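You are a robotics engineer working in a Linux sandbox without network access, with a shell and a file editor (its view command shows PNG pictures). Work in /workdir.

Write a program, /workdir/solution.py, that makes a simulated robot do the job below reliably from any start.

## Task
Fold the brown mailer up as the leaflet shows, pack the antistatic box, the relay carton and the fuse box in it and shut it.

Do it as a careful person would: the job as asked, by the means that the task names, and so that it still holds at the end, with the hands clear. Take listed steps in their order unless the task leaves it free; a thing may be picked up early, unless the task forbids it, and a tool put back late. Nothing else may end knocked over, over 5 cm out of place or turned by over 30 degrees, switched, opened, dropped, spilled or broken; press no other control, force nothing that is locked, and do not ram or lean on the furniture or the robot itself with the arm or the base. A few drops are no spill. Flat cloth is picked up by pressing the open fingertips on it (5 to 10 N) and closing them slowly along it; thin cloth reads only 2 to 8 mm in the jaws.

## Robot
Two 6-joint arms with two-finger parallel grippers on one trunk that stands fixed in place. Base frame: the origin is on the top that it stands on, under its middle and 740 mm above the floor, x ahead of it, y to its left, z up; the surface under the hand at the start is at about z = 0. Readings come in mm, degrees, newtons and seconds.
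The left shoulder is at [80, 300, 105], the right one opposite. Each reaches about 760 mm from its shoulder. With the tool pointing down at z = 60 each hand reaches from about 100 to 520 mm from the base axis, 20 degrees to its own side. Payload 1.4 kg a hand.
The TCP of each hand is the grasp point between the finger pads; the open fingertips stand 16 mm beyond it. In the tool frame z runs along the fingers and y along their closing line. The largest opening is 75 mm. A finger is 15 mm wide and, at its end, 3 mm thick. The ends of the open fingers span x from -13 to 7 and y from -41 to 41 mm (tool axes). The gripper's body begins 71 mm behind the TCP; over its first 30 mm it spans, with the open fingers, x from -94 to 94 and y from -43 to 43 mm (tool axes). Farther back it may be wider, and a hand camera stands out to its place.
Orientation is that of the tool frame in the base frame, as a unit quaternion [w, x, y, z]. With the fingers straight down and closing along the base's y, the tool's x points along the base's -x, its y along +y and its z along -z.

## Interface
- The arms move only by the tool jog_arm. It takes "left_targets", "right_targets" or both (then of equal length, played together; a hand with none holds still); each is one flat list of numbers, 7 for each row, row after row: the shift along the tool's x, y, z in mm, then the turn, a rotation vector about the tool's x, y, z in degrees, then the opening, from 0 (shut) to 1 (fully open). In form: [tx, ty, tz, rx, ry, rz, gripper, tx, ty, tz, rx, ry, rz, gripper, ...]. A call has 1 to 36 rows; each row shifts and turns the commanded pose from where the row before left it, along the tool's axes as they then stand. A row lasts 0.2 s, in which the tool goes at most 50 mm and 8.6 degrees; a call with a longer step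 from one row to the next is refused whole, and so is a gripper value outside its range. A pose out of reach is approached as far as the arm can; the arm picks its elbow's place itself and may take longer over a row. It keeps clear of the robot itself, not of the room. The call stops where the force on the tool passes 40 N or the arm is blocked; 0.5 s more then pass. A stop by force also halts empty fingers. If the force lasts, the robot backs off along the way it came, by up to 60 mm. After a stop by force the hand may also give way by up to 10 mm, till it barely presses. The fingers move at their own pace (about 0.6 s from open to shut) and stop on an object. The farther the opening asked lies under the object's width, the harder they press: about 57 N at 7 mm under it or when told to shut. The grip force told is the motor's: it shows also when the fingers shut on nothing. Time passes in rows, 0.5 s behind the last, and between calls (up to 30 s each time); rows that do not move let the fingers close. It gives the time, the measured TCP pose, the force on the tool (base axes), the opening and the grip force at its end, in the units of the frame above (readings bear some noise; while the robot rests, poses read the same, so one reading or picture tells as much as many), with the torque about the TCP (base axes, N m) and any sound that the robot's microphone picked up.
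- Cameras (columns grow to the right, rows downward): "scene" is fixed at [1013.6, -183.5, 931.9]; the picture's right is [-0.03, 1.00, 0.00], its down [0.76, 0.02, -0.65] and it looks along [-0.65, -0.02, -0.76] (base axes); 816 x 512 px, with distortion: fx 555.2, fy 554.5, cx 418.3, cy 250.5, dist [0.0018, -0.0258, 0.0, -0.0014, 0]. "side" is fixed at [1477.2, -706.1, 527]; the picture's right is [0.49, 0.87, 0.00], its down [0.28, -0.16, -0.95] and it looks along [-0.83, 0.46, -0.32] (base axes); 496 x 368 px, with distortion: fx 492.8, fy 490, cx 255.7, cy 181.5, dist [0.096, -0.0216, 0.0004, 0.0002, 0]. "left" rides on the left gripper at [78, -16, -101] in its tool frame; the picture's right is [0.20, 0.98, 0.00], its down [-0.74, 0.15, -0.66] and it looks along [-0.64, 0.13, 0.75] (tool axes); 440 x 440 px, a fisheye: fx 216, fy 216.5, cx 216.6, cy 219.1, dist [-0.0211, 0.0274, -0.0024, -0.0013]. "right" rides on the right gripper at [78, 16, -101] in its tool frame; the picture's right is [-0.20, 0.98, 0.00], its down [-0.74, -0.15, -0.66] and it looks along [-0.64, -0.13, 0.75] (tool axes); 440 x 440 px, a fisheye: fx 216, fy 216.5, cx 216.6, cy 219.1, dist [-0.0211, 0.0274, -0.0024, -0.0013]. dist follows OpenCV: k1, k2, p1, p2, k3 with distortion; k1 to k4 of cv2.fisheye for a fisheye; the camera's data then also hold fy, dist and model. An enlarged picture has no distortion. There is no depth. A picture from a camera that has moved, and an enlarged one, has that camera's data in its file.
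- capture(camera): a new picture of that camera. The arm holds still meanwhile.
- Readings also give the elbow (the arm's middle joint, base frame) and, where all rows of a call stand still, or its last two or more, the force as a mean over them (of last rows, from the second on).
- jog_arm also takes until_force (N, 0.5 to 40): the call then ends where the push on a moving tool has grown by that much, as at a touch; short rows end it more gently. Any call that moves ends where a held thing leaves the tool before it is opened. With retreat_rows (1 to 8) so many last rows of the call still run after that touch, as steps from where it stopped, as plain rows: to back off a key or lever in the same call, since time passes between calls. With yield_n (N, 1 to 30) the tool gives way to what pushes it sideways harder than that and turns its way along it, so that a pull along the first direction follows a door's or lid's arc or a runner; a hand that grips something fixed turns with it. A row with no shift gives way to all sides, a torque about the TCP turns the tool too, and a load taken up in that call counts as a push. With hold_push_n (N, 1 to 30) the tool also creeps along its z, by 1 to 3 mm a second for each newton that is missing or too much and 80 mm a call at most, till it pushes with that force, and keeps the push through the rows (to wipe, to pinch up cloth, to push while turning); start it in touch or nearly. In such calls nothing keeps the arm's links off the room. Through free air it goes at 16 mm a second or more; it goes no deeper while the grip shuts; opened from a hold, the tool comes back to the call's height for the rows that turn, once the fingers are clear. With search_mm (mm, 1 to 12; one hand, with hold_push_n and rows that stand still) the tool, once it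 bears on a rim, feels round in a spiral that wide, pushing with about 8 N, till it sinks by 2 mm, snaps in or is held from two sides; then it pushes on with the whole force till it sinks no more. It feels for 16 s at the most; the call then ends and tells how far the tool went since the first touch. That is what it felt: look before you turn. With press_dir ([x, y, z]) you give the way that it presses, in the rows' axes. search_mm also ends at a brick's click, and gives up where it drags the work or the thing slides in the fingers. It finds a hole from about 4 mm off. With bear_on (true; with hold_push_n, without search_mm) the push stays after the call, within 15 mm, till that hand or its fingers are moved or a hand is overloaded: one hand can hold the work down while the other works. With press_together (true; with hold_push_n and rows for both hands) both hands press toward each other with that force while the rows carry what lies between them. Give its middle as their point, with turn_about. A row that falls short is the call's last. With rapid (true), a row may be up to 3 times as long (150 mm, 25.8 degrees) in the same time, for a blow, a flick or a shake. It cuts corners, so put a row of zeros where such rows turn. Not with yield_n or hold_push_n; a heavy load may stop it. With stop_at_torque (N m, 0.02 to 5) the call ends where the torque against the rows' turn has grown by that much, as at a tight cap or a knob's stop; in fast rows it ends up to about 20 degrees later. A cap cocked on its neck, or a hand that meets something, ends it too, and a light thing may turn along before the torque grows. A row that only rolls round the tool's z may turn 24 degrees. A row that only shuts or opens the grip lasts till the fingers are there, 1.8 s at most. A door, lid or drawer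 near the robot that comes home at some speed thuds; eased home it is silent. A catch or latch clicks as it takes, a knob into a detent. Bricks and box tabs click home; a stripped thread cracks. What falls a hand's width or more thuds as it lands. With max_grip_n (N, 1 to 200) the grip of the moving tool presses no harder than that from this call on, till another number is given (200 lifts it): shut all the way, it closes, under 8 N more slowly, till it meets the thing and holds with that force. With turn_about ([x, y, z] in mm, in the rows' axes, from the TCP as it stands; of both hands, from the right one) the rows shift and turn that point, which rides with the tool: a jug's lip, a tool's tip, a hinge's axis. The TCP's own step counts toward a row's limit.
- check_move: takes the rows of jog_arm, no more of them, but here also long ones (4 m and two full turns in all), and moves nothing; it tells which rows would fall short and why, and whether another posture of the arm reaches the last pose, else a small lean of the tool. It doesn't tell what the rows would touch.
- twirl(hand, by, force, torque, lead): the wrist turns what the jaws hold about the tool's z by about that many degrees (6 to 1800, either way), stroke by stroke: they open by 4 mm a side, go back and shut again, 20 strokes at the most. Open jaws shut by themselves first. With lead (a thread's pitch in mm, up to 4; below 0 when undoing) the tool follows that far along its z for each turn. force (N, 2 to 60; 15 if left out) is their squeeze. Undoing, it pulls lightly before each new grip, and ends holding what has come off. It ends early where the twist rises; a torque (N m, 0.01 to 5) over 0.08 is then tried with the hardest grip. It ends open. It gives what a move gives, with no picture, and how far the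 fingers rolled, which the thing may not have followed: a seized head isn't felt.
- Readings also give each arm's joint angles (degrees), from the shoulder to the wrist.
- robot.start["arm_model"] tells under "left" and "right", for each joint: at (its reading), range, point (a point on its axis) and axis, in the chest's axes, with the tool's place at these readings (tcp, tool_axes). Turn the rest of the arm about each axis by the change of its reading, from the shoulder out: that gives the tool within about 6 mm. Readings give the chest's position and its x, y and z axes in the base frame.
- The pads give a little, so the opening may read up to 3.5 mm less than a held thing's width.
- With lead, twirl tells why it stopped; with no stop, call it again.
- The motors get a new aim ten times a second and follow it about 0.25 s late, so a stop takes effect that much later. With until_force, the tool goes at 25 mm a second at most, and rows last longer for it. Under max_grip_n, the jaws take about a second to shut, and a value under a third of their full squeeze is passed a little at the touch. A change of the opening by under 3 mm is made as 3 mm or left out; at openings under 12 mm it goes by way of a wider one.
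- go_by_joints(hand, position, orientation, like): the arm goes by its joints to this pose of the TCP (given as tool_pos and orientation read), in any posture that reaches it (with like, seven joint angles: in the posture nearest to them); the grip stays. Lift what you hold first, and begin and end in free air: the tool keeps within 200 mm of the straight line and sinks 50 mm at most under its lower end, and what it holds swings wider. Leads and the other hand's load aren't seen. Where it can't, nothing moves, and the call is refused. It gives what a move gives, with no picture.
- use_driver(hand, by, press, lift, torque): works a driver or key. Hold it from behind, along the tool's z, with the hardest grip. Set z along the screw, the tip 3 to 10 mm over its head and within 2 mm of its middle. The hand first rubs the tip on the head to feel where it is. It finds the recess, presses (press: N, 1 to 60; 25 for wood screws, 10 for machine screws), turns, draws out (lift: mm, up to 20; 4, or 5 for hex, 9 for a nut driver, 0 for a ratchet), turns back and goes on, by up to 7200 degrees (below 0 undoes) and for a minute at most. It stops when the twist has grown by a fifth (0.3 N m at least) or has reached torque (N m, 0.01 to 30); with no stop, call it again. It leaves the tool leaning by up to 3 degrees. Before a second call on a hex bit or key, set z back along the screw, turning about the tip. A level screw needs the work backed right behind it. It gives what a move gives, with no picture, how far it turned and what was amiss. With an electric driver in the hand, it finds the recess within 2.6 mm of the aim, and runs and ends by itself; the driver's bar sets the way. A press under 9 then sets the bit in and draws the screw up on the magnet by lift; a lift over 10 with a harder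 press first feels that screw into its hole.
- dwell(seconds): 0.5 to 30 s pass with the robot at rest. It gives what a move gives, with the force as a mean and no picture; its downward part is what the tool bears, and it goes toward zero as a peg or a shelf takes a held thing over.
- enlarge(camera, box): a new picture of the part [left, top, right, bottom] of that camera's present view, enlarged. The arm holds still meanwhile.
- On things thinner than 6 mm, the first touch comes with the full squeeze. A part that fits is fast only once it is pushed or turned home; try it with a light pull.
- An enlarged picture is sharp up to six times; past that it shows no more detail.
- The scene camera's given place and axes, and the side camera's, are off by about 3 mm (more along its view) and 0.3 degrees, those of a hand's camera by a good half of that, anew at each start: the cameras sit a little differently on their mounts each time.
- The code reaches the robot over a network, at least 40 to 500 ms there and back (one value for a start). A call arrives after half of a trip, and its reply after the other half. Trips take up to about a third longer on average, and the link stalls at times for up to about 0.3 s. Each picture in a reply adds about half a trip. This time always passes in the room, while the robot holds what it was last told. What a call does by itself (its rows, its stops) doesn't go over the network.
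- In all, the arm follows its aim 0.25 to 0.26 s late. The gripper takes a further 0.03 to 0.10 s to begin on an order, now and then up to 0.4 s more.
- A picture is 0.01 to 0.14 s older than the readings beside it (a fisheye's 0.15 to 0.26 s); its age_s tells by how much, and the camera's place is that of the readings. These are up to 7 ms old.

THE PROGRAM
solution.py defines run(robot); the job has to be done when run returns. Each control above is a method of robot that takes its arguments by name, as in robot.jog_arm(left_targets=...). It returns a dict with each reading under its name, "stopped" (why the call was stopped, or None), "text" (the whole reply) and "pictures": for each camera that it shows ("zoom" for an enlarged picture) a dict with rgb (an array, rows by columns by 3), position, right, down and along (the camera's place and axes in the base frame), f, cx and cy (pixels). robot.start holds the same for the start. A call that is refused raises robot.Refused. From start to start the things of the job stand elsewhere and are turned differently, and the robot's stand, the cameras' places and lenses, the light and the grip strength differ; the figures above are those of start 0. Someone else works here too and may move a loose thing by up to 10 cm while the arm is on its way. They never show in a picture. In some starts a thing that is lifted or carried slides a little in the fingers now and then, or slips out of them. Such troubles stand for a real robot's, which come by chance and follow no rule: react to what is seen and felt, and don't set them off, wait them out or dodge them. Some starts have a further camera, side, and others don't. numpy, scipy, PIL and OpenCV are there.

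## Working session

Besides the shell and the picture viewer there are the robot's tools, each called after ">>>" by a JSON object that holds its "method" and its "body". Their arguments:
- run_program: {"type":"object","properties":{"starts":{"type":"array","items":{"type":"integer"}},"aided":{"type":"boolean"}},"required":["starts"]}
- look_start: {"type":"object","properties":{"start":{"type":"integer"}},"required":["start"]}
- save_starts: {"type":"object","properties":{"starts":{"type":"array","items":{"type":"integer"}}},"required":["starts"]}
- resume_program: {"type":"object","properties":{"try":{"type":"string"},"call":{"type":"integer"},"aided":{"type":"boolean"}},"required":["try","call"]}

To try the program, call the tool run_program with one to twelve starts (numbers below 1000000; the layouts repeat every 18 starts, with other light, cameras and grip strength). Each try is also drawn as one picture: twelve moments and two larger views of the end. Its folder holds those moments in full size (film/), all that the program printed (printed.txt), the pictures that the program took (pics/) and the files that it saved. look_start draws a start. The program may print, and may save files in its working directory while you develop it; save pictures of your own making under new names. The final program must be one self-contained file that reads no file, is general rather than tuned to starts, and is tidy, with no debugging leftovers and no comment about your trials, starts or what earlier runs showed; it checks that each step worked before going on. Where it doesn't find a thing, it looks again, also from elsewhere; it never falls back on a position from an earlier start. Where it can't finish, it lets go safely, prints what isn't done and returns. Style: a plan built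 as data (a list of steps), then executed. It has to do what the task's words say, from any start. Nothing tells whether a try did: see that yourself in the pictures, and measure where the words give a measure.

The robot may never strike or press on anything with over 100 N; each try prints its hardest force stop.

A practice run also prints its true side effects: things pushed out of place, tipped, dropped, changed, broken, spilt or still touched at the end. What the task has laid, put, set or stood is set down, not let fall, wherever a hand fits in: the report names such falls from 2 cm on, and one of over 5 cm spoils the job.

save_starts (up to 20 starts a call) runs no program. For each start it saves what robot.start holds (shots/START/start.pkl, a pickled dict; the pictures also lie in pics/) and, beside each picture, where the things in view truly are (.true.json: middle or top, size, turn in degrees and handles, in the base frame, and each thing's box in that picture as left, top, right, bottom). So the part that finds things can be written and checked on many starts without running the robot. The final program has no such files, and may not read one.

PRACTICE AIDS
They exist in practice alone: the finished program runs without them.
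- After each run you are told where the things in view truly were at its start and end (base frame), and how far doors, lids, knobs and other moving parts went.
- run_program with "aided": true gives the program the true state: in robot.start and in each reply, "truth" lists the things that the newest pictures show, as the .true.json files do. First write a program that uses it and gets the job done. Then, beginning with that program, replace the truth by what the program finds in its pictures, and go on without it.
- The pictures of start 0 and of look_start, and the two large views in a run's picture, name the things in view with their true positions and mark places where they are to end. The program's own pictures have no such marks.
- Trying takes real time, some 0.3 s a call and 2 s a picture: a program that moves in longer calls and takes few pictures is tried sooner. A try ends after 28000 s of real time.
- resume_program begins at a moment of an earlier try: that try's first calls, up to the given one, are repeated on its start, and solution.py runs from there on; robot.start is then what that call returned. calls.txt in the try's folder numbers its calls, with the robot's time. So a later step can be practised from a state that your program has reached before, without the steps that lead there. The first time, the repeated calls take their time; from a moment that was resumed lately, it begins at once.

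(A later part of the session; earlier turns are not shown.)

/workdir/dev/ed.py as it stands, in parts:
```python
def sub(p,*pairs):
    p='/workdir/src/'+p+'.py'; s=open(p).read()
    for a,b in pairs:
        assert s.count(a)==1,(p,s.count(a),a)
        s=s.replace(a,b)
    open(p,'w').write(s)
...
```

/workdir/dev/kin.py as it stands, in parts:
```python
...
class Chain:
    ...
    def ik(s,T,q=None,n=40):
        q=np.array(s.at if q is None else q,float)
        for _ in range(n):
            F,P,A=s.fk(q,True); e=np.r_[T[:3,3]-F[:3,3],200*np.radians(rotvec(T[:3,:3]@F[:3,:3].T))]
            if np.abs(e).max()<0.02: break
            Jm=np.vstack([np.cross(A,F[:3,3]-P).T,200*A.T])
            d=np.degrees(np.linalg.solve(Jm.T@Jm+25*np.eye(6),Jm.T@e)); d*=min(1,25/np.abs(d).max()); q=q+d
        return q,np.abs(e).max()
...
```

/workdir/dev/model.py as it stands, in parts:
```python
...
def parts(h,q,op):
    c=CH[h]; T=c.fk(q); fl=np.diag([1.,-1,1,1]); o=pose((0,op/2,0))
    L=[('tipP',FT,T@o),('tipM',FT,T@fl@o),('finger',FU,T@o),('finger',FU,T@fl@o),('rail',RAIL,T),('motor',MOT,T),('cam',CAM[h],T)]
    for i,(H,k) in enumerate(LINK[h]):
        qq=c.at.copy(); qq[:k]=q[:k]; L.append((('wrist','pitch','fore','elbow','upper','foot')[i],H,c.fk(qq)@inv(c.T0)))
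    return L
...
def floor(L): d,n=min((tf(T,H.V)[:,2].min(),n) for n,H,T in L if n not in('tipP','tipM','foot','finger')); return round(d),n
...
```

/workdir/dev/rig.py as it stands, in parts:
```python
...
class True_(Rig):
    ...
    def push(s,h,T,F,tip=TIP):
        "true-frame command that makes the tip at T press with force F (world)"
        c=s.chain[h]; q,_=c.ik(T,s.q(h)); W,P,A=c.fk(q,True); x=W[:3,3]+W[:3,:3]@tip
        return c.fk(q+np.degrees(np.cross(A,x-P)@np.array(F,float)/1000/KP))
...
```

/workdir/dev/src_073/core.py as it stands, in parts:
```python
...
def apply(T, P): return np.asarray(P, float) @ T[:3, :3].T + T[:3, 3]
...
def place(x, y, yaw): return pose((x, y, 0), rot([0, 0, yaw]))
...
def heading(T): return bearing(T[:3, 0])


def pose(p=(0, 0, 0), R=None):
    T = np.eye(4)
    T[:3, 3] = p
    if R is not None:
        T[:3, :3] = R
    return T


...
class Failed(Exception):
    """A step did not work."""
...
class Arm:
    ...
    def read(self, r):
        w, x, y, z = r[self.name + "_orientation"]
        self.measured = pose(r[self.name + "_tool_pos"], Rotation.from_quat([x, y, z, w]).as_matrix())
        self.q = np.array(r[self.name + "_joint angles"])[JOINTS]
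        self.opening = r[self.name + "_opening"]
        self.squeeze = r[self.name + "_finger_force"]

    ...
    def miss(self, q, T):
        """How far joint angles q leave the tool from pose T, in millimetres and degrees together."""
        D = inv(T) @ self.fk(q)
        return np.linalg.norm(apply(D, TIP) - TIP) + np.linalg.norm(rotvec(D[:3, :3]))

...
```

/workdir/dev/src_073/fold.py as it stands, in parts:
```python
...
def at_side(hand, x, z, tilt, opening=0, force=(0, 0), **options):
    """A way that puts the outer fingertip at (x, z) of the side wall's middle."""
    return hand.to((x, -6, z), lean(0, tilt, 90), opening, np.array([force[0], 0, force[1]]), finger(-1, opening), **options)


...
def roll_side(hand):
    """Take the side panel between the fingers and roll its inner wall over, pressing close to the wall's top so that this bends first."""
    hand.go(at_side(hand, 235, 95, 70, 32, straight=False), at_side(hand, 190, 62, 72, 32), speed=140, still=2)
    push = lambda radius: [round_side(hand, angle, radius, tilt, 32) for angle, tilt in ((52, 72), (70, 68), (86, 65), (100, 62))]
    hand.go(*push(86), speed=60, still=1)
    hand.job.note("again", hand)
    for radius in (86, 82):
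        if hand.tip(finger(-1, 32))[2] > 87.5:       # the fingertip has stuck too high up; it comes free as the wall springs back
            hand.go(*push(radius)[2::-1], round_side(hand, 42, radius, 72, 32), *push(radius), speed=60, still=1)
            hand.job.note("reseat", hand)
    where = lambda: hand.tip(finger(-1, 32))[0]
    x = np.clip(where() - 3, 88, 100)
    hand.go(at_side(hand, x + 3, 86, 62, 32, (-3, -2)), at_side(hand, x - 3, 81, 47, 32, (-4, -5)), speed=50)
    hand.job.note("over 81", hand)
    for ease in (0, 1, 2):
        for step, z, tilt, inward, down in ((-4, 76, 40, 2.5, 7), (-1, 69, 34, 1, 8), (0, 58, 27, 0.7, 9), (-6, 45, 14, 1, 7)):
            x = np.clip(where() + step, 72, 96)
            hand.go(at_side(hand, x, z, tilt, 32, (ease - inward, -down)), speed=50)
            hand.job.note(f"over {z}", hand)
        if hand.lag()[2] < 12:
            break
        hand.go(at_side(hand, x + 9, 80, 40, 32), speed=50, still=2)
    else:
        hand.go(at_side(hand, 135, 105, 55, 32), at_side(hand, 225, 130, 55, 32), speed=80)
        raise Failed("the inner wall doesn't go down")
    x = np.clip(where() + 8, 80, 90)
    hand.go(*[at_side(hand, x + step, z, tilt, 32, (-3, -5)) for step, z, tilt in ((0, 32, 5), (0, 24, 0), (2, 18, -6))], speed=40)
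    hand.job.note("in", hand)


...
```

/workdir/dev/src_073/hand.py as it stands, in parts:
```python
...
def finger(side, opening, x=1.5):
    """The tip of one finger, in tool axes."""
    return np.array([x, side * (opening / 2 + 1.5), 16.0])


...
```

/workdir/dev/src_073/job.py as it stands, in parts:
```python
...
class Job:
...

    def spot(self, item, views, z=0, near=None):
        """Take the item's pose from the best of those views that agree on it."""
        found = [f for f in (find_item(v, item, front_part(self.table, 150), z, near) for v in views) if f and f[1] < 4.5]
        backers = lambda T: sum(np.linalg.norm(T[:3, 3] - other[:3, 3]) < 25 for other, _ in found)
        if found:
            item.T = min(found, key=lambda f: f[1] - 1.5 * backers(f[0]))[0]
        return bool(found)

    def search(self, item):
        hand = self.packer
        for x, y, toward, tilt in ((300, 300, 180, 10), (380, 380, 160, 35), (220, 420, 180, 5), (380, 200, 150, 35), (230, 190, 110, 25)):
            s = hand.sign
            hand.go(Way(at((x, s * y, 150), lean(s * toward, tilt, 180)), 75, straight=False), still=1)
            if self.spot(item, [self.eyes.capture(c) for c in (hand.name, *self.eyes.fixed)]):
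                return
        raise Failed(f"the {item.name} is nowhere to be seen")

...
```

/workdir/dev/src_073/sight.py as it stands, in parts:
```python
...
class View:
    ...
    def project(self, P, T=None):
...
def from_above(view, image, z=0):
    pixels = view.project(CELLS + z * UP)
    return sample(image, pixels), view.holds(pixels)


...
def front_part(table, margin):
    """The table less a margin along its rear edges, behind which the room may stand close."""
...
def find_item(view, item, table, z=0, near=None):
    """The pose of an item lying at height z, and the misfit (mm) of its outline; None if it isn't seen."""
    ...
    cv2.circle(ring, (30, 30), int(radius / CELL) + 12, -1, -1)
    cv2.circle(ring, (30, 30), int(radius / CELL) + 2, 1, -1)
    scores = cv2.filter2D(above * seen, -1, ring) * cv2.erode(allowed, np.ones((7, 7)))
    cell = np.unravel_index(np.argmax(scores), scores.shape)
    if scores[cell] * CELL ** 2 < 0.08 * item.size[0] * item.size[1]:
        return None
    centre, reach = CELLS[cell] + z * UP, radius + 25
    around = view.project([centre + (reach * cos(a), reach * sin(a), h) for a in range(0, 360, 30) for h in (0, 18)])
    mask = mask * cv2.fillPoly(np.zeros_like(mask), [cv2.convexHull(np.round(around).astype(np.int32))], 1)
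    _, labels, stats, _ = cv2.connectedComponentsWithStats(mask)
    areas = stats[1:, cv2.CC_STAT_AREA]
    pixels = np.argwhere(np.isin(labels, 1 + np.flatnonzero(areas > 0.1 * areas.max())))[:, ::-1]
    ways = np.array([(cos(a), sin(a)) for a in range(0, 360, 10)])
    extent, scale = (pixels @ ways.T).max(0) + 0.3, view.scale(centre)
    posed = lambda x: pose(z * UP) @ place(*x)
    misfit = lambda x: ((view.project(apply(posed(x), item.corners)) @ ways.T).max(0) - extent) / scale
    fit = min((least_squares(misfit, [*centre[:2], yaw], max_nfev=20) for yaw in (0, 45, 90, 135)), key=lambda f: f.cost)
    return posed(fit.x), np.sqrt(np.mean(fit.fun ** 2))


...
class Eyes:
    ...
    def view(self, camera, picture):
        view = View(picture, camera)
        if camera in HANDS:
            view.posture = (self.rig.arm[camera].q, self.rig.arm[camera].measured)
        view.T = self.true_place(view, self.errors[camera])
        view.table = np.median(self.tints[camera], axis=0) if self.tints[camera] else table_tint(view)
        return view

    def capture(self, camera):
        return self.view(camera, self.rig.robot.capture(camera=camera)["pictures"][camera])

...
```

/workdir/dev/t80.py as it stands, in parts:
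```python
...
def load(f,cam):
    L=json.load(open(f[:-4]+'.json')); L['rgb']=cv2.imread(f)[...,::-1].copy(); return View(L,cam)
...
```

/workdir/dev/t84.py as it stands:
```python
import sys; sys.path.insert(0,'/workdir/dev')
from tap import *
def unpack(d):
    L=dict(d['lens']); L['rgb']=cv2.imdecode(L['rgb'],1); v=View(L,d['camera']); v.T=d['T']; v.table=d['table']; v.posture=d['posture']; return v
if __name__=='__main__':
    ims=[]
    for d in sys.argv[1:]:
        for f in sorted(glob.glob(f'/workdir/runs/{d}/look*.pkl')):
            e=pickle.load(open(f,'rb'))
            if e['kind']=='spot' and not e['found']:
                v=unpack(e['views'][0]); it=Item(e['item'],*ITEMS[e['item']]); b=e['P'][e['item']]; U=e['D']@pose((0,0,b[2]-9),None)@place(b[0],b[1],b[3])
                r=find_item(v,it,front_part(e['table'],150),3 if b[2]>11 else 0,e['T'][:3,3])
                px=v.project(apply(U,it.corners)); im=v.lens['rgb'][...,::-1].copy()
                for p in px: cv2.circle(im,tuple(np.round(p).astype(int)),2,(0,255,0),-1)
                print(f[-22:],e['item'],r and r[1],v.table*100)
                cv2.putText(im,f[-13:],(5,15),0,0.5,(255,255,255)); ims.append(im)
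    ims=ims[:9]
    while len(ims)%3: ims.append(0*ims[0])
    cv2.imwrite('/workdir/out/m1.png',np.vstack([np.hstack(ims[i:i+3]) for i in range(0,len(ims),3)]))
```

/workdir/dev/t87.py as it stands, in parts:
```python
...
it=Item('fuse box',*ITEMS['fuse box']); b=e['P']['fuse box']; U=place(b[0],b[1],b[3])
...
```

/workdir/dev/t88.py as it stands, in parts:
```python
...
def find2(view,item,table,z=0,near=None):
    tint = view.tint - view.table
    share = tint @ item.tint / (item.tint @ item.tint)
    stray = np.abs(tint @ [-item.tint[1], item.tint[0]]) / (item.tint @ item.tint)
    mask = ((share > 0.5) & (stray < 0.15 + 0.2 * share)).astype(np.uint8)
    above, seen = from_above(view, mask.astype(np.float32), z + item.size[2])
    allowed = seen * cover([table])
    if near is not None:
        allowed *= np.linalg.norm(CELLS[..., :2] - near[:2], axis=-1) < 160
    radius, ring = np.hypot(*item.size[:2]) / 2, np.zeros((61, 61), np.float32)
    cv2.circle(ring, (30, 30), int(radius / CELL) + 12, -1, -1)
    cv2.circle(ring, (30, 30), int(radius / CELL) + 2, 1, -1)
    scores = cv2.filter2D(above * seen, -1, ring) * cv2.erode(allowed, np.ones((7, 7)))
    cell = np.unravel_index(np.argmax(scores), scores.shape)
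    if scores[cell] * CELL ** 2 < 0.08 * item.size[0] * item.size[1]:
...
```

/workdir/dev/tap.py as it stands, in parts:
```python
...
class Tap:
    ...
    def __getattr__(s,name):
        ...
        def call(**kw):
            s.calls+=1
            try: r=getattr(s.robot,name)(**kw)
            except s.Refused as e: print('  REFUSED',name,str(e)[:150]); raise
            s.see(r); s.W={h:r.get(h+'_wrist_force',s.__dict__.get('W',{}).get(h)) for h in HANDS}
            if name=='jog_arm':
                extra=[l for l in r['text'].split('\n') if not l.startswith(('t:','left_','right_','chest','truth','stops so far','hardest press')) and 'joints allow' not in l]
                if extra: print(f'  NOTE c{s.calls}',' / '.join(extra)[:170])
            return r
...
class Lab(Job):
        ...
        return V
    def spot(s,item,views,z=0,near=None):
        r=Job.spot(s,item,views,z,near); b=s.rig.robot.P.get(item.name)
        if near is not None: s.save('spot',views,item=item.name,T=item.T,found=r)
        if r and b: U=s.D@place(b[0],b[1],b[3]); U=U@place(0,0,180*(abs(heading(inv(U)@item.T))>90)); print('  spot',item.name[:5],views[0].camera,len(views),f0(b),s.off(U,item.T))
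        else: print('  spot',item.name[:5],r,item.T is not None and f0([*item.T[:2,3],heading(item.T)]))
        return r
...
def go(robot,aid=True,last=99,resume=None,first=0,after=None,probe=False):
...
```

```bash
cd /workdir && export OMP_NUM_THREADS=1 OPENBLAS_NUM_THREADS=1 && cat dev/t70.py; grep -n "^SLOTS" dev/src_*/job.py; cat > dev/t90.py <<'E'
import sys; sys.path.insert(0,'/workdir/dev')
from tap import *
for d in sorted(glob.glob('/workdir/runs/'+sys.argv[1])):
    o=d[-6:]; last=None
    for f in sorted(glob.glob(d+'/look*.pkl')):
        e=pickle.load(open(f,'rb'))
        if e['kind']=='spot' and e['P'][e['item']][2]>11 and e['item']!=last:
            last=e['item']; P=e['P']; m=P['brown mailer']; M=place(m[0],m[1],m[3]); o+=f'\n   {last[:5]}: '
            for n in ITEMS:
                b=P[n]
                if b[2]>11.5:
                    D=inv(M)@place(b[0],b[1],b[3]); o+=f' {n[0]}({-D[0,3]:.0f},{D[1,3]:.0f},{(heading(D)+90)%180-90:.0f},z{b[2]:.0f})'
            D=inv(e['M'])@e['T']; o+=f'   seen ({-D[0,3]:.0f},{D[1,3]:.0f}) {e["found"]}'
            D=inv(e['M'])@e['D']@M; o+=f'  box moved ({-D[0,3]:.0f},{D[1,3]:.0f})'
    print(o)
E
python3 dev/t90.py '073_start*'
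```

```text
import sys; sys.path.insert(0,'/workdir/dev')
from tap import *
rows=[]
for d in sorted(glob.glob('/workdir/runs/069_*')+glob.glob('/workdir/runs/070_*')+glob.glob('/workdir/runs/067_*')):
    if not os.path.exists(d+'/step22.pkl'): continue
    try: j=pickle.load(open(d+'/step22.pkl','rb'))
    except Exception as e: continue
    P=j.rig.robot.P; b=P['brown mailer']; M=place(b[0],b[1],b[3]); r=[]
    for it in j.items:
        p=P[it.name]; D=inv(M)@place(p[0],p[1],p[3]); E=inv(j.M)@it.T
        r+=[D[0,3]*j.packer.sign,D[1,3],wrap(2*heading(D))/2, E[0,3]*j.packer.sign,E[1,3]]
    rows.append(r); print(d[-11:],j.packer.name,j.near.name,np.array(r))
print(np.mean(rows,0)); print(np.std(rows,0))
dev/src_062/job.py:7:SLOTS = {"antistatic box": (31, 26), "relay carton": (-48, -30), "fuse box": (42, -32)}     # X toward the packing hand
dev/src_065/job.py:7:SLOTS = {"antistatic box": (31, 26), "relay carton": (-48, -30), "fuse box": (42, -32)}     # X toward the packing hand
dev/src_066/job.py:7:SLOTS = {"antistatic box": (31, 26), "relay carton": (-48, -30), "fuse box": (42, -32)}     # X toward the packing hand
dev/src_067/job.py:7:SLOTS = {"antistatic box": (31, 26), "relay carton": (-48, -30), "fuse box": (42, -32)}     # X toward the packing hand
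dev/src_069/job.py:7:SLOTS = {"antistatic box": (31, 26), "relay carton": (-48, -30), "fuse box": (42, -32)}     # X toward the packing hand
dev/src_070/job.py:7:SLOTS = {"antistatic box": (31, 26), "relay carton": (-48, -30), "fuse box": (42, -32)}     # X toward the packing hand
dev/src_071/job.py:7:SLOTS = {"antistatic box": (10, 26), "relay carton": (-42, -30), "fuse box": (40, -32)}     # X toward the packing hand
dev/src_072/job.py:7:SLOTS = {"antistatic box": (10, 25), "relay carton": (-43, -25), "fuse box": (40, -28)}     # X toward the packing hand
dev/src_073/job.py:7:SLOTS = {"antistatic box": (10, 25), "relay carton": (-43, -25), "fuse box": (40, -28)}     # X toward the packing hand
art100
   antis:  a(13,25,-2,z12)   seen (12,27) True  box moved (-1,2)
   relay:  a(14,29,0,z12) r(-44,-26,0,z12)   seen (-44,-26) True  box moved (-1,2)
   fuse :  a(13,34,-3,z12) r(-44,-26,0,z12) f(39,-24,3,z12)   seen (39,-24) True  box moved (-1,2)
art101
   antis:  a(19,21,0,z12)   seen (12,21) True  box moved (-0,2)
   relay:  a(29,24,2,z12) r(-39,-35,0,z12)   seen (-46,-37) True  box moved (-1,3)
   fuse :  a(30,32,-2,z12) r(-38,-29,0,z12) f(45,-31,1,z12)   seen (38,-31) True  box moved (-0,2)
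art102
   antis:  a(17,24,-1,z12)   seen (16,25) True  box moved (-0,1)
   relay:  a(24,34,5,z12) r(-42,-31,-1,z12)   seen (-46,-31) True  box moved (-1,4)
   fuse :  a(24,35,4,z12) r(-42,-31,-1,z12) f(46,-27,1,z12)   seen (44,-24) True  box moved (-1,2)
art103
   antis:  a(17,19,-1,z12)   seen (12,22) True  box moved (-0,3)
   relay:  a(16,21,0,z12) r(-37,-32,0,z12)   seen (-43,-27) True  box moved (-1,4)
   fuse :  a(15,27,-5,z12) r(-37,-32,0,z12) f(39,-32,-2,z12)   seen (32,-28) True  box moved (-1,4)
art104
   antis:  a(13,22,-3,z12)   seen (11,22) True  box moved (-2,1)
   relay:  a(32,32,1,z12) r(-40,-26,-1,z12)   seen (-44,-28) True  box moved (-2,2)
   fuse :  a(32,35,0,z12) r(-40,-26,-1,z12) f(42,-26,0,z12)   seen (40,-26) True  box moved (-2,1)
tart79
   antis:  a(13,29,-4,z12)   seen (3,21) True  box moved (-1,1)
   relay:  a(21,38,-1,z12) r(-44,-23,0,z12)   seen (-50,-30) True  box moved (-1,0)
   fuse :  a(22,36,-1,z12) r(-44,-23,1,z12) f(42,-23,0,z12)   seen (37,-29) True  box moved (-1,2)
tart94
tart95
   antis:  a(13,25,-1,z12)   seen (11,21) True  box moved (0,1)
   relay:  a(15,25,4,z12) r(-38,-29,0,z12)   seen (-42,-33) True  box moved (-0,2)
   fuse :  a(15,33,-2,z12) r(-38,-29,0,z12) f(42,-30,-1,z12)   seen (38,-34) True  box moved (-0,1)
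tart96
   antis:  a(18,22,-1,z12)   seen (11,24) True  box moved (-1,2)
   relay:  a(30,29,1,z12) r(-39,-27,-1,z12)   seen (-52,-31) True  box moved (-2,3)
   fuse :  a(29,33,0,z12) r(-39,-27,-1,z12) f(47,-27,1,z12)   seen (43,-28) True  box moved (2,2)
tart97
tart98
   antis:  a(17,19,-1,z12)   seen (7,23) True  box moved (-0,3)
   relay:  a(18,23,2,z12) r(-33,-37,-1,z12)   seen (-43,-35) True  box moved (-1,2)
   fuse :  a(7,34,0,z12) r(-33,-38,1,z12) f(39,-34,-4,z12)   seen (29,-32) True  box moved (0,4)
tart99
   antis:  a(15,26,-2,z12)   seen (12,22) True  box moved (-1,2)
   relay:  a(17,31,2,z12) r(-39,-30,-1,z12)   seen (-45,-36) True  box moved (-1,3)
   fuse :  a(15,36,-2,z12) r(-39,-30,-1,z12) f(44,-25,1,z12)   seen (40,-30) True  box moved (-1,2)
```

```bash
cd /workdir && export OMP_NUM_THREADS=1 OPENBLAS_NUM_THREADS=1 && cat dev/ed.py && python3 - <<'E'
import sys; sys.path.insert(0,'/workdir/dev')
from ed import *
sub('job',('"antistatic box": (10, 25), "relay carton": (-43, -25), "fuse box": (40, -28)','"antistatic box": (22, 29), "relay carton": (-49, -27), "fuse box": (42, -30)'))
sub('sight',('''    mask = ((share > 0.5) & (stray < 0.15 + 0.2 * share)).astype(np.uint8)
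    above, seen = from_above(view, mask.astype(np.float32), z + item.size[2])
''','''    share = share * (stray < 0.15 + 0.2 * share)
    above, seen = from_above(view, (share > 0.5).astype(np.float32), z + item.size[2])
'''),
('''    mask = mask * cv2.fillPoly(np.zeros_like(mask), [cv2.convexHull(np.round(around).astype(np.int32))], 1)
    _, labels, stats, _ = cv2.connectedComponentsWithStats(mask)
    areas = stats[1:, cv2.CC_STAT_AREA]
    pixels = np.argwhere(np.isin(labels, 1 + np.flatnonzero(areas > 0.1 * areas.max())))[:, ::-1]
    ways = np.array([(cos(a), sin(a)) for a in range(0, 360, 10)])
    extent, scale = (pixels @ ways.T).max(0) + 0.3, view.scale(centre)
    posed = lambda x: pose(z * UP) @ place(*x)
    misfit = lambda x: ((view.project(apply(posed(x), item.corners)) @ ways.T).max(0) - extent) / scale
    fit = min((least_squares(misfit, [*centre[:2], yaw], max_nfev=20) for yaw in (0, 45, 90, 135)), key=lambda f: f.cost)
    return posed(fit.x), np.sqrt(np.mean(fit.fun ** 2))
''','''    share = share * cv2.fillPoly(np.zeros(share.shape, np.uint8), [cv2.convexHull(np.round(around).astype(np.int32))], 1)
    if share.max() <= 0.5:
        return None
    fits = []
    for paler in (0,) if z else (0, 0.15, 0.25, 0.34):       # glare pales the top; but on card, pale yellow can't be told apart
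        _, labels = cv2.connectedComponents((share > 0.5 - paler).astype(np.uint8))
        areas = np.bincount(labels[share > 0.5])
        T, misfit = fit_box(view, item, centre, np.argwhere(np.isin(labels, np.flatnonzero(areas > 0.1 * areas.max())))[:, ::-1], 0.3 - 2 * paler)
        fits.append((misfit + 3 * paler, T, misfit))
    return min(fits, key=lambda fit: fit[0])[1:]


def fit_box(view, item, centre, pixels, border):
    """The pose near `centre` in which the item's outline best wraps the pixels, and the misfit (mm)."""
    ways = np.array([(cos(a), sin(a)) for a in range(0, 360, 10)])
    extent, scale = (pixels @ ways.T).max(0) + border, view.scale(centre)
    posed = lambda x: pose(centre[2] * UP) @ place(*x)
    misfit = lambda x: ((view.project(apply(posed(x), item.corners)) @ ways.T).max(0) - extent) / scale
    fit = min((least_squares(misfit, [*centre[:2], yaw], max_nfev=20) for yaw in (0, 45, 90, 135)), key=lambda f: f.cost)
    return posed(fit.x), np.sqrt(np.mean(fit.fun ** 2))
'''))
sub('job',('''    def spot(self, item, views, z=0, near=None):
        """Take the item's pose from the best of those views that agree on it."""
        found = [f for f in (find_item(v, item, front_part(self.table, 150), z, near) for v in views) if f and f[1] < 4.5]''',
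'''    def spot(self, item, views, z=0, near=None, misfit=4.5):
        """Take the item's pose from the best of those views that agree on it."""
        found = [f for f in (find_item(v, item, front_part(self.table, 150), z, near) for v in views) if f and f[1] < misfit]'''),
('''        hand = self.packer
        for x, y, toward, tilt in''','''        hand, views = self.packer, []
        for x, y, toward, tilt in'''),
('''            if self.spot(item, [self.eyes.capture(c) for c in (hand.name, *self.eyes.fixed)]):
                return
        raise Failed(f"the {item.name} is nowhere to be seen")''','''            fresh = [self.eyes.capture(c) for c in (hand.name, *self.eyes.fixed)]
            if self.spot(item, fresh):
                return
            views += fresh
        if not self.spot(item, views, misfit=8):
            raise Failed(f"the {item.name} is nowhere to be seen")'''))
sub('fold',('''    hand.go(at_side(hand, 235, 95, 70, 32, straight=False), at_side(hand, 190, 62, 72, 32), speed=140, still=2)
''','''    hand.go(at_side(hand, 243, 100, 66, 32, straight=False), at_side(hand, 240, 62, 70, 32), speed=140, still=1)
    hand.go(at_side(hand, 190, 60, 72, 32), speed=100, still=2)
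'''),
('''    where = lambda: hand.tip(finger(-1, 32))[0]
''','''    if hand.tip(finger(-1, 32))[2] > 92:
        hand.go(*push(86)[::-1], at_side(hand, 190, 62, 72, 32), at_side(hand, 243, 80, 70, 32), at_side(hand, 235, 130, 55, 32), speed=80)
        raise Failed("the fingers have caught on the side panel")
    where = lambda: hand.tip(finger(-1, 32))[0]
'''))
s=open('/workdir/dev/tap.py').read()
s=s.replace("def spot(s,item,views,z=0,near=None):\n        r=Job.spot(s,item,views,z,near)","def spot(s,item,views,z=0,near=None,misfit=4.5):\n        r=Job.spot(s,item,views,z,near,misfit)").replace("'stops so far',","'stops so far','head pan',")
open('/workdir/dev/tap.py','w').write(s)
E
python3 dev/t87.py | grep -v top; cat dev/sim.py
```

```text
def sub(p,*pairs):
    p='/workdir/src/'+p+'.py'; s=open(p).read()
    for a,b in pairs:
        assert s.count(a)==1,(p,s.count(a),a)
        s=s.replace(a,b)
    open(p,'w').write(s)
def block(p,first,after,text):
    p='/workdir/src/'+p+'.py'; s=open(p).read(); a=s.index(first); b=s.index(after,a+1) if after else len(s)
    open(p,'w').write(s[:a]+text+s[b:])
[[-640.4  113. ]
 [ 237.1 -782.4]
 [ 761.9 -268.1]
 [-115.6  627.3]]
depth 96.79009566860348
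left [ 92 182] [ 11.5 -26.5] (array([ 497. , -133.2]), np.float64(5.2498557219740345)) (array([ 497. , -133.2]), np.float64(5.2498557219740345))
right [210 326] [  9.5 -26.5] None None
scene [380 351] [  8.5 -25.5] (array([ 496.8, -134.7]), np.float64(1.4039714165127908)) (array([ 175., -761.]), np.float64(10.509684537511099))
left [95 25] [ 11.5 -26.5] (array([ 500.9, -130.7]), np.float64(2.1334830631644333)) (array([ 500.9, -130.7]), np.float64(2.1334830631644333))
right [313 262] [  9.5 -26.5] None (array([ 711.7, -153.3]), np.float64(8.416132058323544))
scene [380 351] [  8.5 -25.5] (array([ 496.7, -134.8]), np.float64(1.3843620227028488)) (array([ 175.1, -761.1]), np.float64(10.498295264162701))
left [171 209] [ 11.5 -26.5] (array([ 500.2, -137. ]), np.float64(4.564564864242736)) (array([ 500.2, -137. ]), np.float64(4.564564864242736))
right [100 266] [  9.5 -26.5] (array([ 497.6, -136.3]), np.float64(5.794789109754812)) (array([ 497.6, -136.3]), np.float64(5.794789109754812))
scene [380 351] [  8.5 -25.5] (array([ 496.8, -134.7]), np.float64(1.4156627276926808)) (array([ 174.7, -760.9]), np.float64(10.717096401842044))
scene [229 613] [  8.5 -25.5] None None
side [ 20 383] [ 11.5 -27.5] None None
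"""offline: perfect arms and perfect sight; reports clearances with the detailed hull model"""
import sys,time,copy; sys.path[:0]=['/workdir/src']; sys.path.append('/workdir/dev')
from plan import *; import gt, model
np.set_printoptions(suppress=True,precision=1,linewidth=200)
OLD=lambda A:{k.replace('front ear','fear').replace('back ear','bear'):v for k,v in A.items()}
LOW=[]
class Fake:
    class Refused(Exception): pass
    def __init__(s,n): s.start=gt.start(n); s.t=0; s.width=2
    def jog_arm(s,**kw):
        r=dict(stopped=None,text='')
        for h in HANDS:
            if h+'_targets' in kw:
                R=np.reshape(kw[h+'_targets'],(-1,7)); n=len(R)
                if np.linalg.norm(R[:,:3],axis=1).max()>50 or np.linalg.norm(R[:,3:6],axis=1).max()>8.6: print('  ROW TOO LONG',np.linalg.norm(R[:,:3],axis=1).max(),np.linalg.norm(R[:,3:6],axis=1).max())
            a=s.job.rig.arm[h]; q=a.goal-a.offset; T=a.fk(q); x,y,z,w=Rotation.from_matrix(T[:3,:3]).as_quat()
            r.update({h+'_tool_pos':list(T[:3,3]),h+'_orientation':[w,x,y,z],h+'_joint angles':list(np.insert(q,2,0)),h+'_opening':max(a.grip,s.width),h+'_finger_force':14})
        s.t+=0.2*n+0.6; return r
class Sim(Job):
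    def __init__(s,n,report=True,jitter=0):
        f=Fake(n); f.job=s; Job.__init__(s,f); s.n=n; s.packing=False; s.report=report; s.trace={h:[] for h in HANDS}; s.count=0; s.tag=''; s.jit=jitter
        for h in HANDS:
            def row(q,bend,grip,a=s.rig.arm[h],h=h): s.trace[h].append((q,grip)); return Arm.row(a,q,bend,grip)
            s.rig.arm[h].row=row
        s.rig.move=s.move; s.eyes.capture=lambda c:s.v; s.eyes.enlarge=lambda *a:None; s.eyes.calibrate=lambda v,M:s.M
        s.v=s.eyes.view('scene',f.start['pictures']['scene']); s.T=gt.truth(n)
    def spot(s,item,views,z=0,near=None):
        if item.T is None: x,y,z,a=s.T[item.name]; item.T=place(x+s.jit*np.random.randn(),y+s.jit*np.random.randn(),a)
        return True
    def side(s,h): Job.side(s,h); s.locks[h.side]=2
    def pick(s,item,*a): s.rig.robot.width=item.size[1]; Job.pick(s,item,*a)
    def put(s,*a): Job.put(s,*a); s.rig.robot.width=2
    def measure(s,views,expected): s.angles.update(expected); return True
    def look(s,expected=None): s.angles.update(expected or {}); Job.look(s,expected)
    def note(s,tag,*a):
        s.tag=tag; w=tag.split(); k=a[0].side if a else ''
        if w[0]=='tuck': s.angles['tuck']=min(65,float(w[1]))
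        if w[0]=='start': s.angles['wing'+k]=35
        if w[0]=='pinch' and s.stage==2: s.angles['lid']=-15
        if w[0]=='wing': s.angles['wing'+k]=min(90,int(w[1])+30)
        if w[0]=='front' and w[1]!='ear': s.angles['front']=min(90,int(w[1])+5)
        if w[1:2]==['ear']: s.angles[w[0]+' ear'+k]=min(77,int(w[2])+10)
        if w[0]=='back' and w[1]!='ear': s.angles.update(back=int(w[1]),lid=int(w[2]))
        if w[0]=='lid' and len(w)>1: s.angles['lid']=int(w[1])
        if w[0]=='wall': s.angles['front']=90
        if w[0]=='raise' and not is_rolled(s.angles,'-' if k=='+' else '+'): s.angles['front']=68
        if w[0]=='raise': s.angles['outer'+k]=50
        if w[0]=='in': s.rig.robot.width=8.5
        if w[0]=='again': s.angles.update({'outer'+k:90,'top'+k:80,'inner'+k:100})
    def move(s,**kw):
        for h in HANDS: s.trace[h].clear()
        Rig.move(s.rig,**kw); s.count+=1
        if not s.report or s.M is None: return
        A=s.rig.arm; n=max(map(len,s.trace.values())); I=sorted({*range(0,n,2),n-1}); P={h:{i:model.parts(h,*(s.trace[h][i] if s.trace[h] else (A[h].goal,A[h].grip))) for i in I} for h in HANDS}
        for h in HANDS:
            if h not in kw: continue
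            LOW.extend((s.stage,*p,s.count) for i in I for nm,H,T in P[h][i] if nm not in('foot','upper') for p in model.tf(T,H.P) if p[2]<27 and s.stage>=0 and not s.packing)
            free=any(not w.straight for w in kw[h]); o=[]; other=P['left' if h=='right' else 'right']; shape=OLD(s.angles)
            for name,fn,lim in(('card',lambda i:model.card(P[h][i],s.M,shape,skip=('tipP','tipM')),8 if free else 0),('floor',lambda i:model.floor(P[h][i]),10),('own',lambda i:model.own(P[h][i]),25),('other',lambda i:model.gap(P[h][i],other[i]+model.MAST),22)):
                v,i=min((fn(i),i) for i in I)
                if v[0]<lim: o.append(f'{name}{v}@{i+1}/{n}')
            w=kw[h][-1]
            if w.T is not None:
                F=A[h].fk(A[h].goal); e=np.linalg.norm(rotvec((inv(w.T)@F)[:3,:3])); d=np.linalg.norm(apply(F,w.tip)-apply(w.T,w.tip))
                if e>5 or d>1.5: o.append(f'off {e:.0f}deg {d:.0f}mm q={A[h].goal.round()}')
            if o: print(f'  [{s.count} {s.tag}]',h[0],'FREE' if free else '',' '.join(o).replace("'",''))
import job as JOB
JOB.find_item=lambda *a:True
FB=JOB.find_blank
def play(n,first=0,last=99,report=True,jitter=0):
    JOB.find_blank=FB; j=Sim(n,report and first==0,jitter); j.survey(); P=make_plan(j); JOB.find_blank=lambda v:(None,0)
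    for i,st in enumerate(P[:last+1]):
        j.report=report and i>=first; j.rig.robot.width=60 if st.act is pry else 2; j.tag=''; j.packing=st.name.startswith('pack')
        if j.report: print(i,st.name,f't={j.rig.robot.t:.0f}')
        carry_out(j,st)
    return j
if __name__=='__main__': play(*map(int,sys.argv[1:]))
```

```bash
cd /workdir && export OMP_NUM_THREADS=1 OPENBLAS_NUM_THREADS=1 && python3 - <<'E'
import sys; sys.path.insert(0,'/workdir/dev')
from ed import *
sub('job',("        if not self.spot(item, views, misfit=8):\n","        if item.T is not None or not self.spot(item, views, misfit=8):      # a first sighting may be rough\n"))
E
(timeout 500 python3 dev/sim.py 1 13 21 > out/s1.txt 2>&1 & timeout 500 python3 dev/sim.py 4 13 21 > out/s4.txt 2>&1; wait); for f in out/s1.txt out/s4.txt; do awk '/^(13|18|19|20|21) /{p=1} /^(14) /{p=0} p' $f | cut -c1-200; done
```

```text
13 roll a side wall over and lock it t=456
  [228 wall pinch] l  card(-2, finger/front)@5/10
  [231 wall held] r  card(-13, rail/inner-)@11/12
  [237 over 45] r  card(-5, finger/front)@5/5
  [238 in] r  card(-8, finger/fear-)@1/5
  [239 in] r  card(-8, finger/outer-)@1/4
  [240 shut] r  card(-3, finger/fear-)@1/5
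  [241 shut] r  card(-9, finger/front)@13/15
  [242 down] r  card(-9, finger/front)@1/3
  [243 down] r  card(-7, finger/front)@1/4
  [251 top] l  card(-2, finger/front)@1/4
  [254 top] l FREE off 5deg 0mm q=[-11.  22.  76.  86.  45. -11.]
18 roll a side wall over and lock it t=636
  [329 ] l  card(-13, rail/inner+)@11/12
  [332 over 76] l  card(-1, cam/wing+)@2/2
  [333 over 69] l  card(-1, cam/wing+)@2/2
  [334 over 58] l  card(-2, cam/wing+)@2/2
  [335 over 45] l  card(-6, cam/lid)@5/5
  [336 in] l  card(-7, finger/fear+)@1/5
  [337 in] l  card(-8, finger/fear+)@1/4
  [338 shut] l  card(-4, cam/wing+)@1/5
  [339 shut] l  card(-8, finger/front)@13/14
  [340 down] l  card(-8, finger/front)@1/2
  [341 down] l  card(-7, cam/lid)@1/4
  [342 down] l  card(-1, cam/wing+)@1/3
  [352 top] l FREE off 5deg 0mm q=[-11.  22.  76.  86.  45. -11.]
19 pack the antistatic box t=685
  [368 ] l FREE off 5deg 0mm q=[-11.  22.  76.  86.  45. -11.]
20 pack the relay carton t=714
  [382 ] r  off 7deg 1mm q=[ 51.  50.  32.  86.  87. -39.]
  [384 ] l FREE off 5deg 0mm q=[-11.  22.  76.  86.  45. -11.]
21 pack the fuse box t=744
  [400 ] l FREE off 5deg 0mm q=[-11.  22.  76.  86.  45. -11.]
13 roll a side wall over and lock it t=429
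  [205 wall pinch] r  card(-2, finger/front)@5/10
  [208 wall held] l  card(-13, rail/inner+)@11/12
  [214 over 45] l  card(-5, finger/front)@5/5
  [215 in] l  card(-8, finger/fear+)@1/5
  [216 in] l  card(-8, finger/fear+)@1/4
  [217 shut] l  card(-3, finger/fear+)@1/5
  [218 shut] l  card(-9, finger/front)@13/15
  [219 down] l  card(-9, finger/front)@1/3
  [220 down] l  card(-7, finger/front)@1/4
  [228 top] r  card(-2, finger/front)@1/4
18 roll a side wall over and lock it t=609
  [305 ] r  floor(0, wrist)@3/5
  [306 ] r  card(-13, rail/inner-)@11/12 floor(7, wrist)@1/12
  [309 over 76] r  card(-1, cam/wing-)@2/2
  [310 over 69] r  card(-1, cam/wing-)@2/2
  [311 over 58] r  card(-2, cam/wing-)@1/2
  [312 over 45] r  card(-6, cam/lid)@5/5
  [313 in] r  card(-8, finger/fear-)@1/5
  [314 in] r  card(-8, finger/outer-)@1/4
  [315 shut] r  card(-4, cam/wing-)@1/5
  [316 shut] r  card(-8, finger/front)@13/14
  [317 down] r  card(-8, finger/front)@1/2
  [318 down] r  card(-8, cam/lid)@1/4
  [319 down] r  card(-1, cam/wing-)@1/3
19 pack the antistatic box t=658
20 pack the relay carton t=689
21 pack the fuse box t=724
```

```bash
cd /workdir && for s in 79 95 96 98 99 100 101 102 103 104; do echo "== $s"; grep -v -E "head pan|^   \.|^ look|^#|^  spot .* right [0-9]|calib" runs/073_start$s/out.txt | cut -c1-190; awk '/^#/{if(n>1)print "   repeated:",name,n; name=$0;n=0} /^ look/{n++}' runs/073_start$s/out.txt; done
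```

```text
== 79
  spot antis left 14 412,-245,9,-63,0 (3.7,1.4,-1.1)
  spot relay left 14 153,25,9,96,0 (2.4,6.7,1.2)
  spot fuse  left 14 302,-254,9,50,0 (0.9,5.0,-1.7)
  NOTE c204 left hand out of reach, approached as far as the arm can: row 1 (row 1: the arm can't take that pose from this posture; short by 0.0 mm and 4.0 degrees)
  NOTE c349 heard: click, click
  NOTE c448 heard: click, click
  spot antis False 288,-324,180
  spot relay False 392,-324,0
  NOTE c669 stopped in row 2 (right hand): the held thing left the tool; the commanded pose is now the measured one
END c696 t=1163
   repeated: #1 slide the blank in front of the robot c74 t=110 2
   repeated: #5 draw the mailer near c170 t=290 2
== 95
  spot antis left 14 491,-236,11,-125,3 (-4.9,3.9,-1.9)
  spot relay left 14 601,-319,9,104,0 (-0.9,4.6,-0.6)
  spot fuse  left 14 456,-353,9,-32,0 (-1.6,-2.1,-0.1)
  NOTE c76 stopped in row 16 (left hand): the force on the tool passed its limit at 40 N (the readings are from after the stop); the commanded pose is now the measured one
  NOTE c339 heard: click, click
  NOTE c441 heard: click, click
  NOTE c508 right hand out of reach, approached as far as the arm can: row 1 (row 1: the arm can't take that pose from this posture; short by 0.0 mm and 3.0 degrees)
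  NOTE c653 stopped in row 3 (left hand): the held thing left the tool; the commanded pose is now the measured one
END c677 t=1186
   repeated: #1 slide the blank in front of the robot c73 t=115 3
   repeated: #5 draw the mailer near c177 t=313 2
== 96
  spot antis left 14 199,-180,9,-79,0 (-0.5,-3.5,1.4)
  spot relay left 14 355,-259,9,39,0 (4.1,-0.9,1.1)
  spot fuse  left 14 290,-140,9,115,0 (1.0,-4.4,-0.7)
  spot fuse  False 281,-134,114
  NOTE c289 right hand out of reach, approached as far as the arm can: row 1 (row 1: the arm can't take that pose from this posture; short by 0.0 mm and 3.0 degrees)
  NOTE c334 heard: click, click
  NOTE c446 heard: click, click
  spot relay False 384,-324,-15
END c683 t=1152
   repeated: #1 slide the blank in front of the robot c73 t=115 2
   repeated: #5 draw the mailer near c163 t=279 2
== 98
  spot antis left 14 576,-244,9,97,0 (1.6,1.3,0.8)
  spot relay left 14 347,-275,9,178,0 (-1.7,0.8,-0.2)
  spot fuse  left 14 465,-422,9,119,0 (2.5,2.4,0.9)
  NOTE c158 right hand out of reach, approached as far as the arm can: row 1 (row 1: the arm can't take that pose from this posture; short by 0.0 mm and 3.0 degrees)
  NOTE c284 heard: click, click
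  NOTE c387 heard: click, click
  spot fuse  False 461,-418,120
  NOTE c493 right hand out of reach, approached as far as the arm can: row 1 (row 1: the arm can't take that pose from this posture; short by 0.0 mm and 3.0 degrees)
END c617 t=1181
   repeated: #1 slide the blank in front of the robot c48 t=87 2
== 99
  spot antis left 14 542,-207,9,-95,0 (-0.0,2.7,-1.1)
  spot relay left 14 662,-416,9,52,0 (-1.8,2.8,0.0)
  spot fuse  left 14 406,-393,9,75,0 (1.7,-0.1,4.0)
  NOTE c58 stopped in row 7 (left hand): the force on the tool passed its limit at 40 N (the readings are from after the stop); the commanded pose is now the measured one
slide the blank in front of the robot: the arm stopped: stopped in row 7 (left hand): the force on the tool passed its limit at 40 N (the readings are from after the stop); the commanded pos
  NOTE c339 heard: click, click
  NOTE c448 heard: click, click
END c695 t=1361
   repeated: #1 slide the blank in front of the robot c55 t=106 3
   repeated: #5 draw the mailer near c166 t=331 2
   repeated: #10 fold a front ear in c262 t=536 2
== 100
  spot antis left 14 242,-125,9,-152,0 (4.1,-0.5,-0.3)
  spot relay left 14 389,-13,9,56,0 (4.1,-4.1,-1.4)
  spot fuse  left 14 422,-124,9,-157,0 (3.8,0.7,0.3)
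set the things aside: the antistatic box is not in the fingers
  NOTE c375 heard: click, click
  NOTE c492 heard: click, click
  spot relay False 392,-324,-15
  spot relay False 392,-324,-15
END c746 t=1214
   repeated: #1 slide the blank in front of the robot c99 t=140 2
   repeated: #5 draw the mailer near c196 t=316 2
== 101
  spot antis left 14 261,-257,9,-96,0 (1.7,1.9,-0.1)
  spot relay left 14 509,-117,9,-80,0 (1.9,1.4,-1.3)
  spot fuse  left 14 600,-184,9,-46,0 (1.3,-0.1,3.2)
  spot fuse  False 594,-183,137
  NOTE c184 right hand out of reach, approached as far as the arm can: row 1 (row 1: the arm can't take that pose from this posture; short by 0.0 mm and 4.0 degrees)
  NOTE c318 heard: click, click
  NOTE c427 stopped in row 3 (left hand): the force on the tool passed its limit at 40 N (the readings are from after the stop); the commanded pose is now the measured one
  NOTE c431 heard: click, click
  NOTE c494 right hand out of reach, approached as far as the arm can: row 1 (row 1: the arm can't take that pose from this posture; short by 0.0 mm and 4.0 degrees)
  NOTE c651 stopped in row 3 (left hand): the held thing left the tool; the commanded pose is now the measured one
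END c676 t=1165
   repeated: #1 slide the blank in front of the robot c75 t=121 2
   repeated: #20 pack the relay carton c474 t=827 2
== 102
  spot antis left 14 365,-238,9,41,0 (0.7,2.9,-0.0)
  spot relay left 14 203,-43,9,-28,0 (-3.8,0.9,0.4)
  spot fuse  left 14 346,-79,9,20,0 (-1.4,2.5,-1.6)
  NOTE c335 heard: click, click
  NOTE c461 heard: click, click
  spot relay False 376,-332,165
  spot fuse  False 288,-260,-30
END c702 t=1242
   repeated: #1 slide the blank in front of the robot c72 t=120 2
== 103
  spot antis left 14 314,-328,9,-46,0 (2.6,-1.6,0.8)
  spot relay left 14 568,-166,9,-147,0 (0.5,4.4,-1.6)
  spot fuse  left 14 408,-397,9,-17,0 (1.9,-2.1,0.6)
  spot relay False 568,-167,31
  NOTE c290 heard: click, click
  NOTE c389 stopped in row 4 (left hand): the force on the tool passed its limit at 40 N (the readings are from after the stop); the commanded pose is now the measured one
  NOTE c393 heard: click, click
  spot fuse  False 407,-398,163
END c630 t=1065
   repeated: #1 slide the blank in front of the robot c60 t=91 2
== 104
  spot antis left 14 307,-188,9,122,0 (2.2,-1.6,-0.2)
  spot relay left 14 394,-3,9,-66,0 (1.2,-0.7,0.8)
  spot fuse  left 14 135,-90,9,77,0 (1.7,-1.1,0.2)
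  NOTE c316 heard: click, click
  NOTE c382 left hand out of reach, approached as far as the arm can: row 1 (row 1: the arm can't take that pose from this posture; short by 0.0 mm and 4.0 degrees)
  NOTE c384 left hand out of reach, approached as far as the arm can: row 2 (row 2: joint 4 at its end (1 is at the shoulder); short by 6.0 mm and 3.0 degrees)
  NOTE c427 heard: click, click
  spot fuse  False 424,-276,0
END c683 t=1139
   repeated: #1 slide the blank in front of the robot c67 t=108 2
   repeated: #22 crease the tuck flap c536 t=890 2
```

```bash
cd /workdir && export OMP_NUM_THREADS=1 OPENBLAS_NUM_THREADS=1 && grep -n "def floor" -A6 dev/model.py; cat > dev/t91.py <<'E'
import sys; sys.path.insert(0,'/workdir/dev')
from tap import *
import model
for d in ('073_start98','073_start96'):
  for st in (13,18):
    j=pickle.load(open(f'/workdir/runs/{d}/step{st}.pkl','rb'))
    hand=j.far if st==13 else j.near; arm=hand.arm
    print(d,st,hand.name,j.M[:2,3])
    for p in ((235,95,70),(190,62,72),(243,100,66),(240,62,70),(240,66,60),(240,62,55),(220,62,62),(215,62,65),(205,62,68)):
        w=at_side(hand,*p,32); q=arm.ik(w.T,None,w.tip); print('   ',p,q,round(arm.miss(q,w.T),1),model.floor(model.parts(hand.name,q,32)))
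E
python3 dev/t91.py
```

```text
70:def floor(L): d,n=min((tf(T,H.V)[:,2].min(),n) for n,H,T in L if n not in('tipP','tipM','foot','finger')); return round(d),n
71-def solve(h,T,q=None):
72-    c=CH[h]; best=None
73-    d=T[:2,3]-c.pt[0][:2]; az=-np.degrees(np.arctan2(d[1],d[0]))
74-    for q0 in([] if q is None else [q])+[np.r_[az,c.at[1:4],90,0],np.r_[az,c.at[1:3],30,90,0]]:
75-        s,e=c.ik(T,q0); s=(s-c.at+180)%360-180+c.at; m=c.margin(s).min()-e
76-        if best is None or m>best[1]: best=(s,m)
073_start98 13 left [366.2 -36.8]
    (235, 95, 70) [-11.9  36.5  93.6  79.6  23.2 -31.8] 0.0 (66, 'rail')
    (190, 62, 72) [ -5.1  35.7 103.5  56.4  18.7 -16.4] 0.0 (30, 'rail')
    (243, 100, 66) [-12.6  34.1  92.8  79.3  27.  -28.9] 0.0 (78, 'rail')
    (240, 62, 70) [-12.6  40.7  95.2  75.4  23.6 -33.5] 0.0 (33, 'rail')
    (240, 66, 60) [-11.   33.   97.7  67.8  31.8 -21.5] 0.0 (55, 'rail')
    (240, 62, 55) [ -9.9  30.5  98.8  64.7  36.2 -17.1] 0.0 (60, 'rail')
    (220, 62, 62) [ -8.3  32.6 100.6  62.2  29.1 -17.5] 0.0 (47, 'rail')
    (215, 62, 65) [ -8.1  33.9 100.9  62.1  26.2 -18.8] 0.0 (42, 'rail')
    (205, 62, 68) [ -7.   34.8 101.8  60.3  23.1 -18.3] 0.0 (37, 'rail')
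073_start98 18 right [367.9 -41. ]
    (235, 95, 70) [-24.5  36.5  90.6  85.7  29.2 -38.9] 8.7 (66, 'wrist')
    (190, 62, 72) [-17.1  45.4  90.1  85.7  24.4 -44. ] 0.3 (2, 'wrist')
    (243, 100, 66) [-25.   34.7  89.1  85.7  32.3 -36.8] 8.2 (84, 'rail')
    (240, 62, 70) [-24.7  43.2  88.9  85.7  30.1 -43.5] 6.3 (23, 'wrist')
    (240, 66, 60) [-22.5  41.1  85.8  85.7  36.7 -38.7] 0.5 (54, 'wrist')
    (240, 62, 55) [-21.5  38.4  87.2  81.7  40.2 -34.1] 0.0 (59, 'rail')
    (220, 62, 62) [-20.1  41.   88.6  82.9  33.8 -37.4] 0.0 (44, 'wrist')
    (215, 62, 65) [-19.8  42.7  88.4  84.6  31.3 -40. ] 0.0 (30, 'wrist')
    (205, 62, 68) [-18.8  44.   89.   85.3  28.5 -41.8] 0.0 (18, 'wrist')
073_start96 13 right [371.4  39.3]
    (235, 95, 70) [-11.   38.8  89.8  81.3  23.2 -32. ] 0.0 (56, 'wrist')
    (190, 62, 72) [ -4.4  37.9  99.7  58.8  18.8 -17.3] 0.0 (30, 'rail')
    (243, 100, 66) [-11.6  36.4  89.   80.9  27.  -29. ] 0.0 (78, 'rail')
    (240, 62, 70) [-11.7  42.8  91.3  77.2  23.6 -33.6] 0.0 (21, 'wrist')
    (240, 66, 60) [-10.2  35.2  94.   69.4  31.8 -21.7] 0.0 (55, 'rail')
    (240, 62, 55) [ -9.1  32.8  95.1  66.2  36.3 -17.3] 0.0 (59, 'rail')
    (220, 62, 62) [ -7.5  34.8  97.   63.9  29.2 -17.9] 0.0 (47, 'rail')
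    (215, 62, 65) [ -7.3  36.1  97.2  64.   26.3 -19.2] 0.0 (42, 'rail')
    (205, 62, 68) [ -6.2  37.   98.1  62.3  23.1 -18.9] 0.0 (37, 'rail')
073_start96 18 left [374.1  41.2]
    (235, 95, 70) [-24.2  38.6  88.1  88.2  29.  -40.5] 6.8 (72, 'rail')
    (190, 62, 72) [-17.2  45.6  89.6  85.3  24.  -43.1] 0.0 (19, 'wrist')
    (243, 100, 66) [-24.7  36.9  86.6  88.2  32.1 -38.2] 6.2 (83, 'rail')
    (240, 62, 70) [-24.5  45.3  86.5  88.2  29.8 -45. ] 4.4 (34, 'wrist')
    (240, 66, 60) [-22.5  41.6  85.   85.8  36.3 -38.2] 0.0 (55, 'rail')
    (240, 62, 55) [-21.5  38.5  87.   81.1  39.9 -33.1] 0.0 (59, 'rail')
    (220, 62, 62) [-20.1  41.   88.4  82.2  33.4 -36.4] 0.0 (47, 'rail')
    (215, 62, 65) [-19.9  42.7  88.2  83.8  30.9 -38.9] 0.0 (42, 'rail')
    (205, 62, 68) [-18.9  43.9  88.8  84.4  28.  -40.7] 0.0 (34, 'wrist')
```

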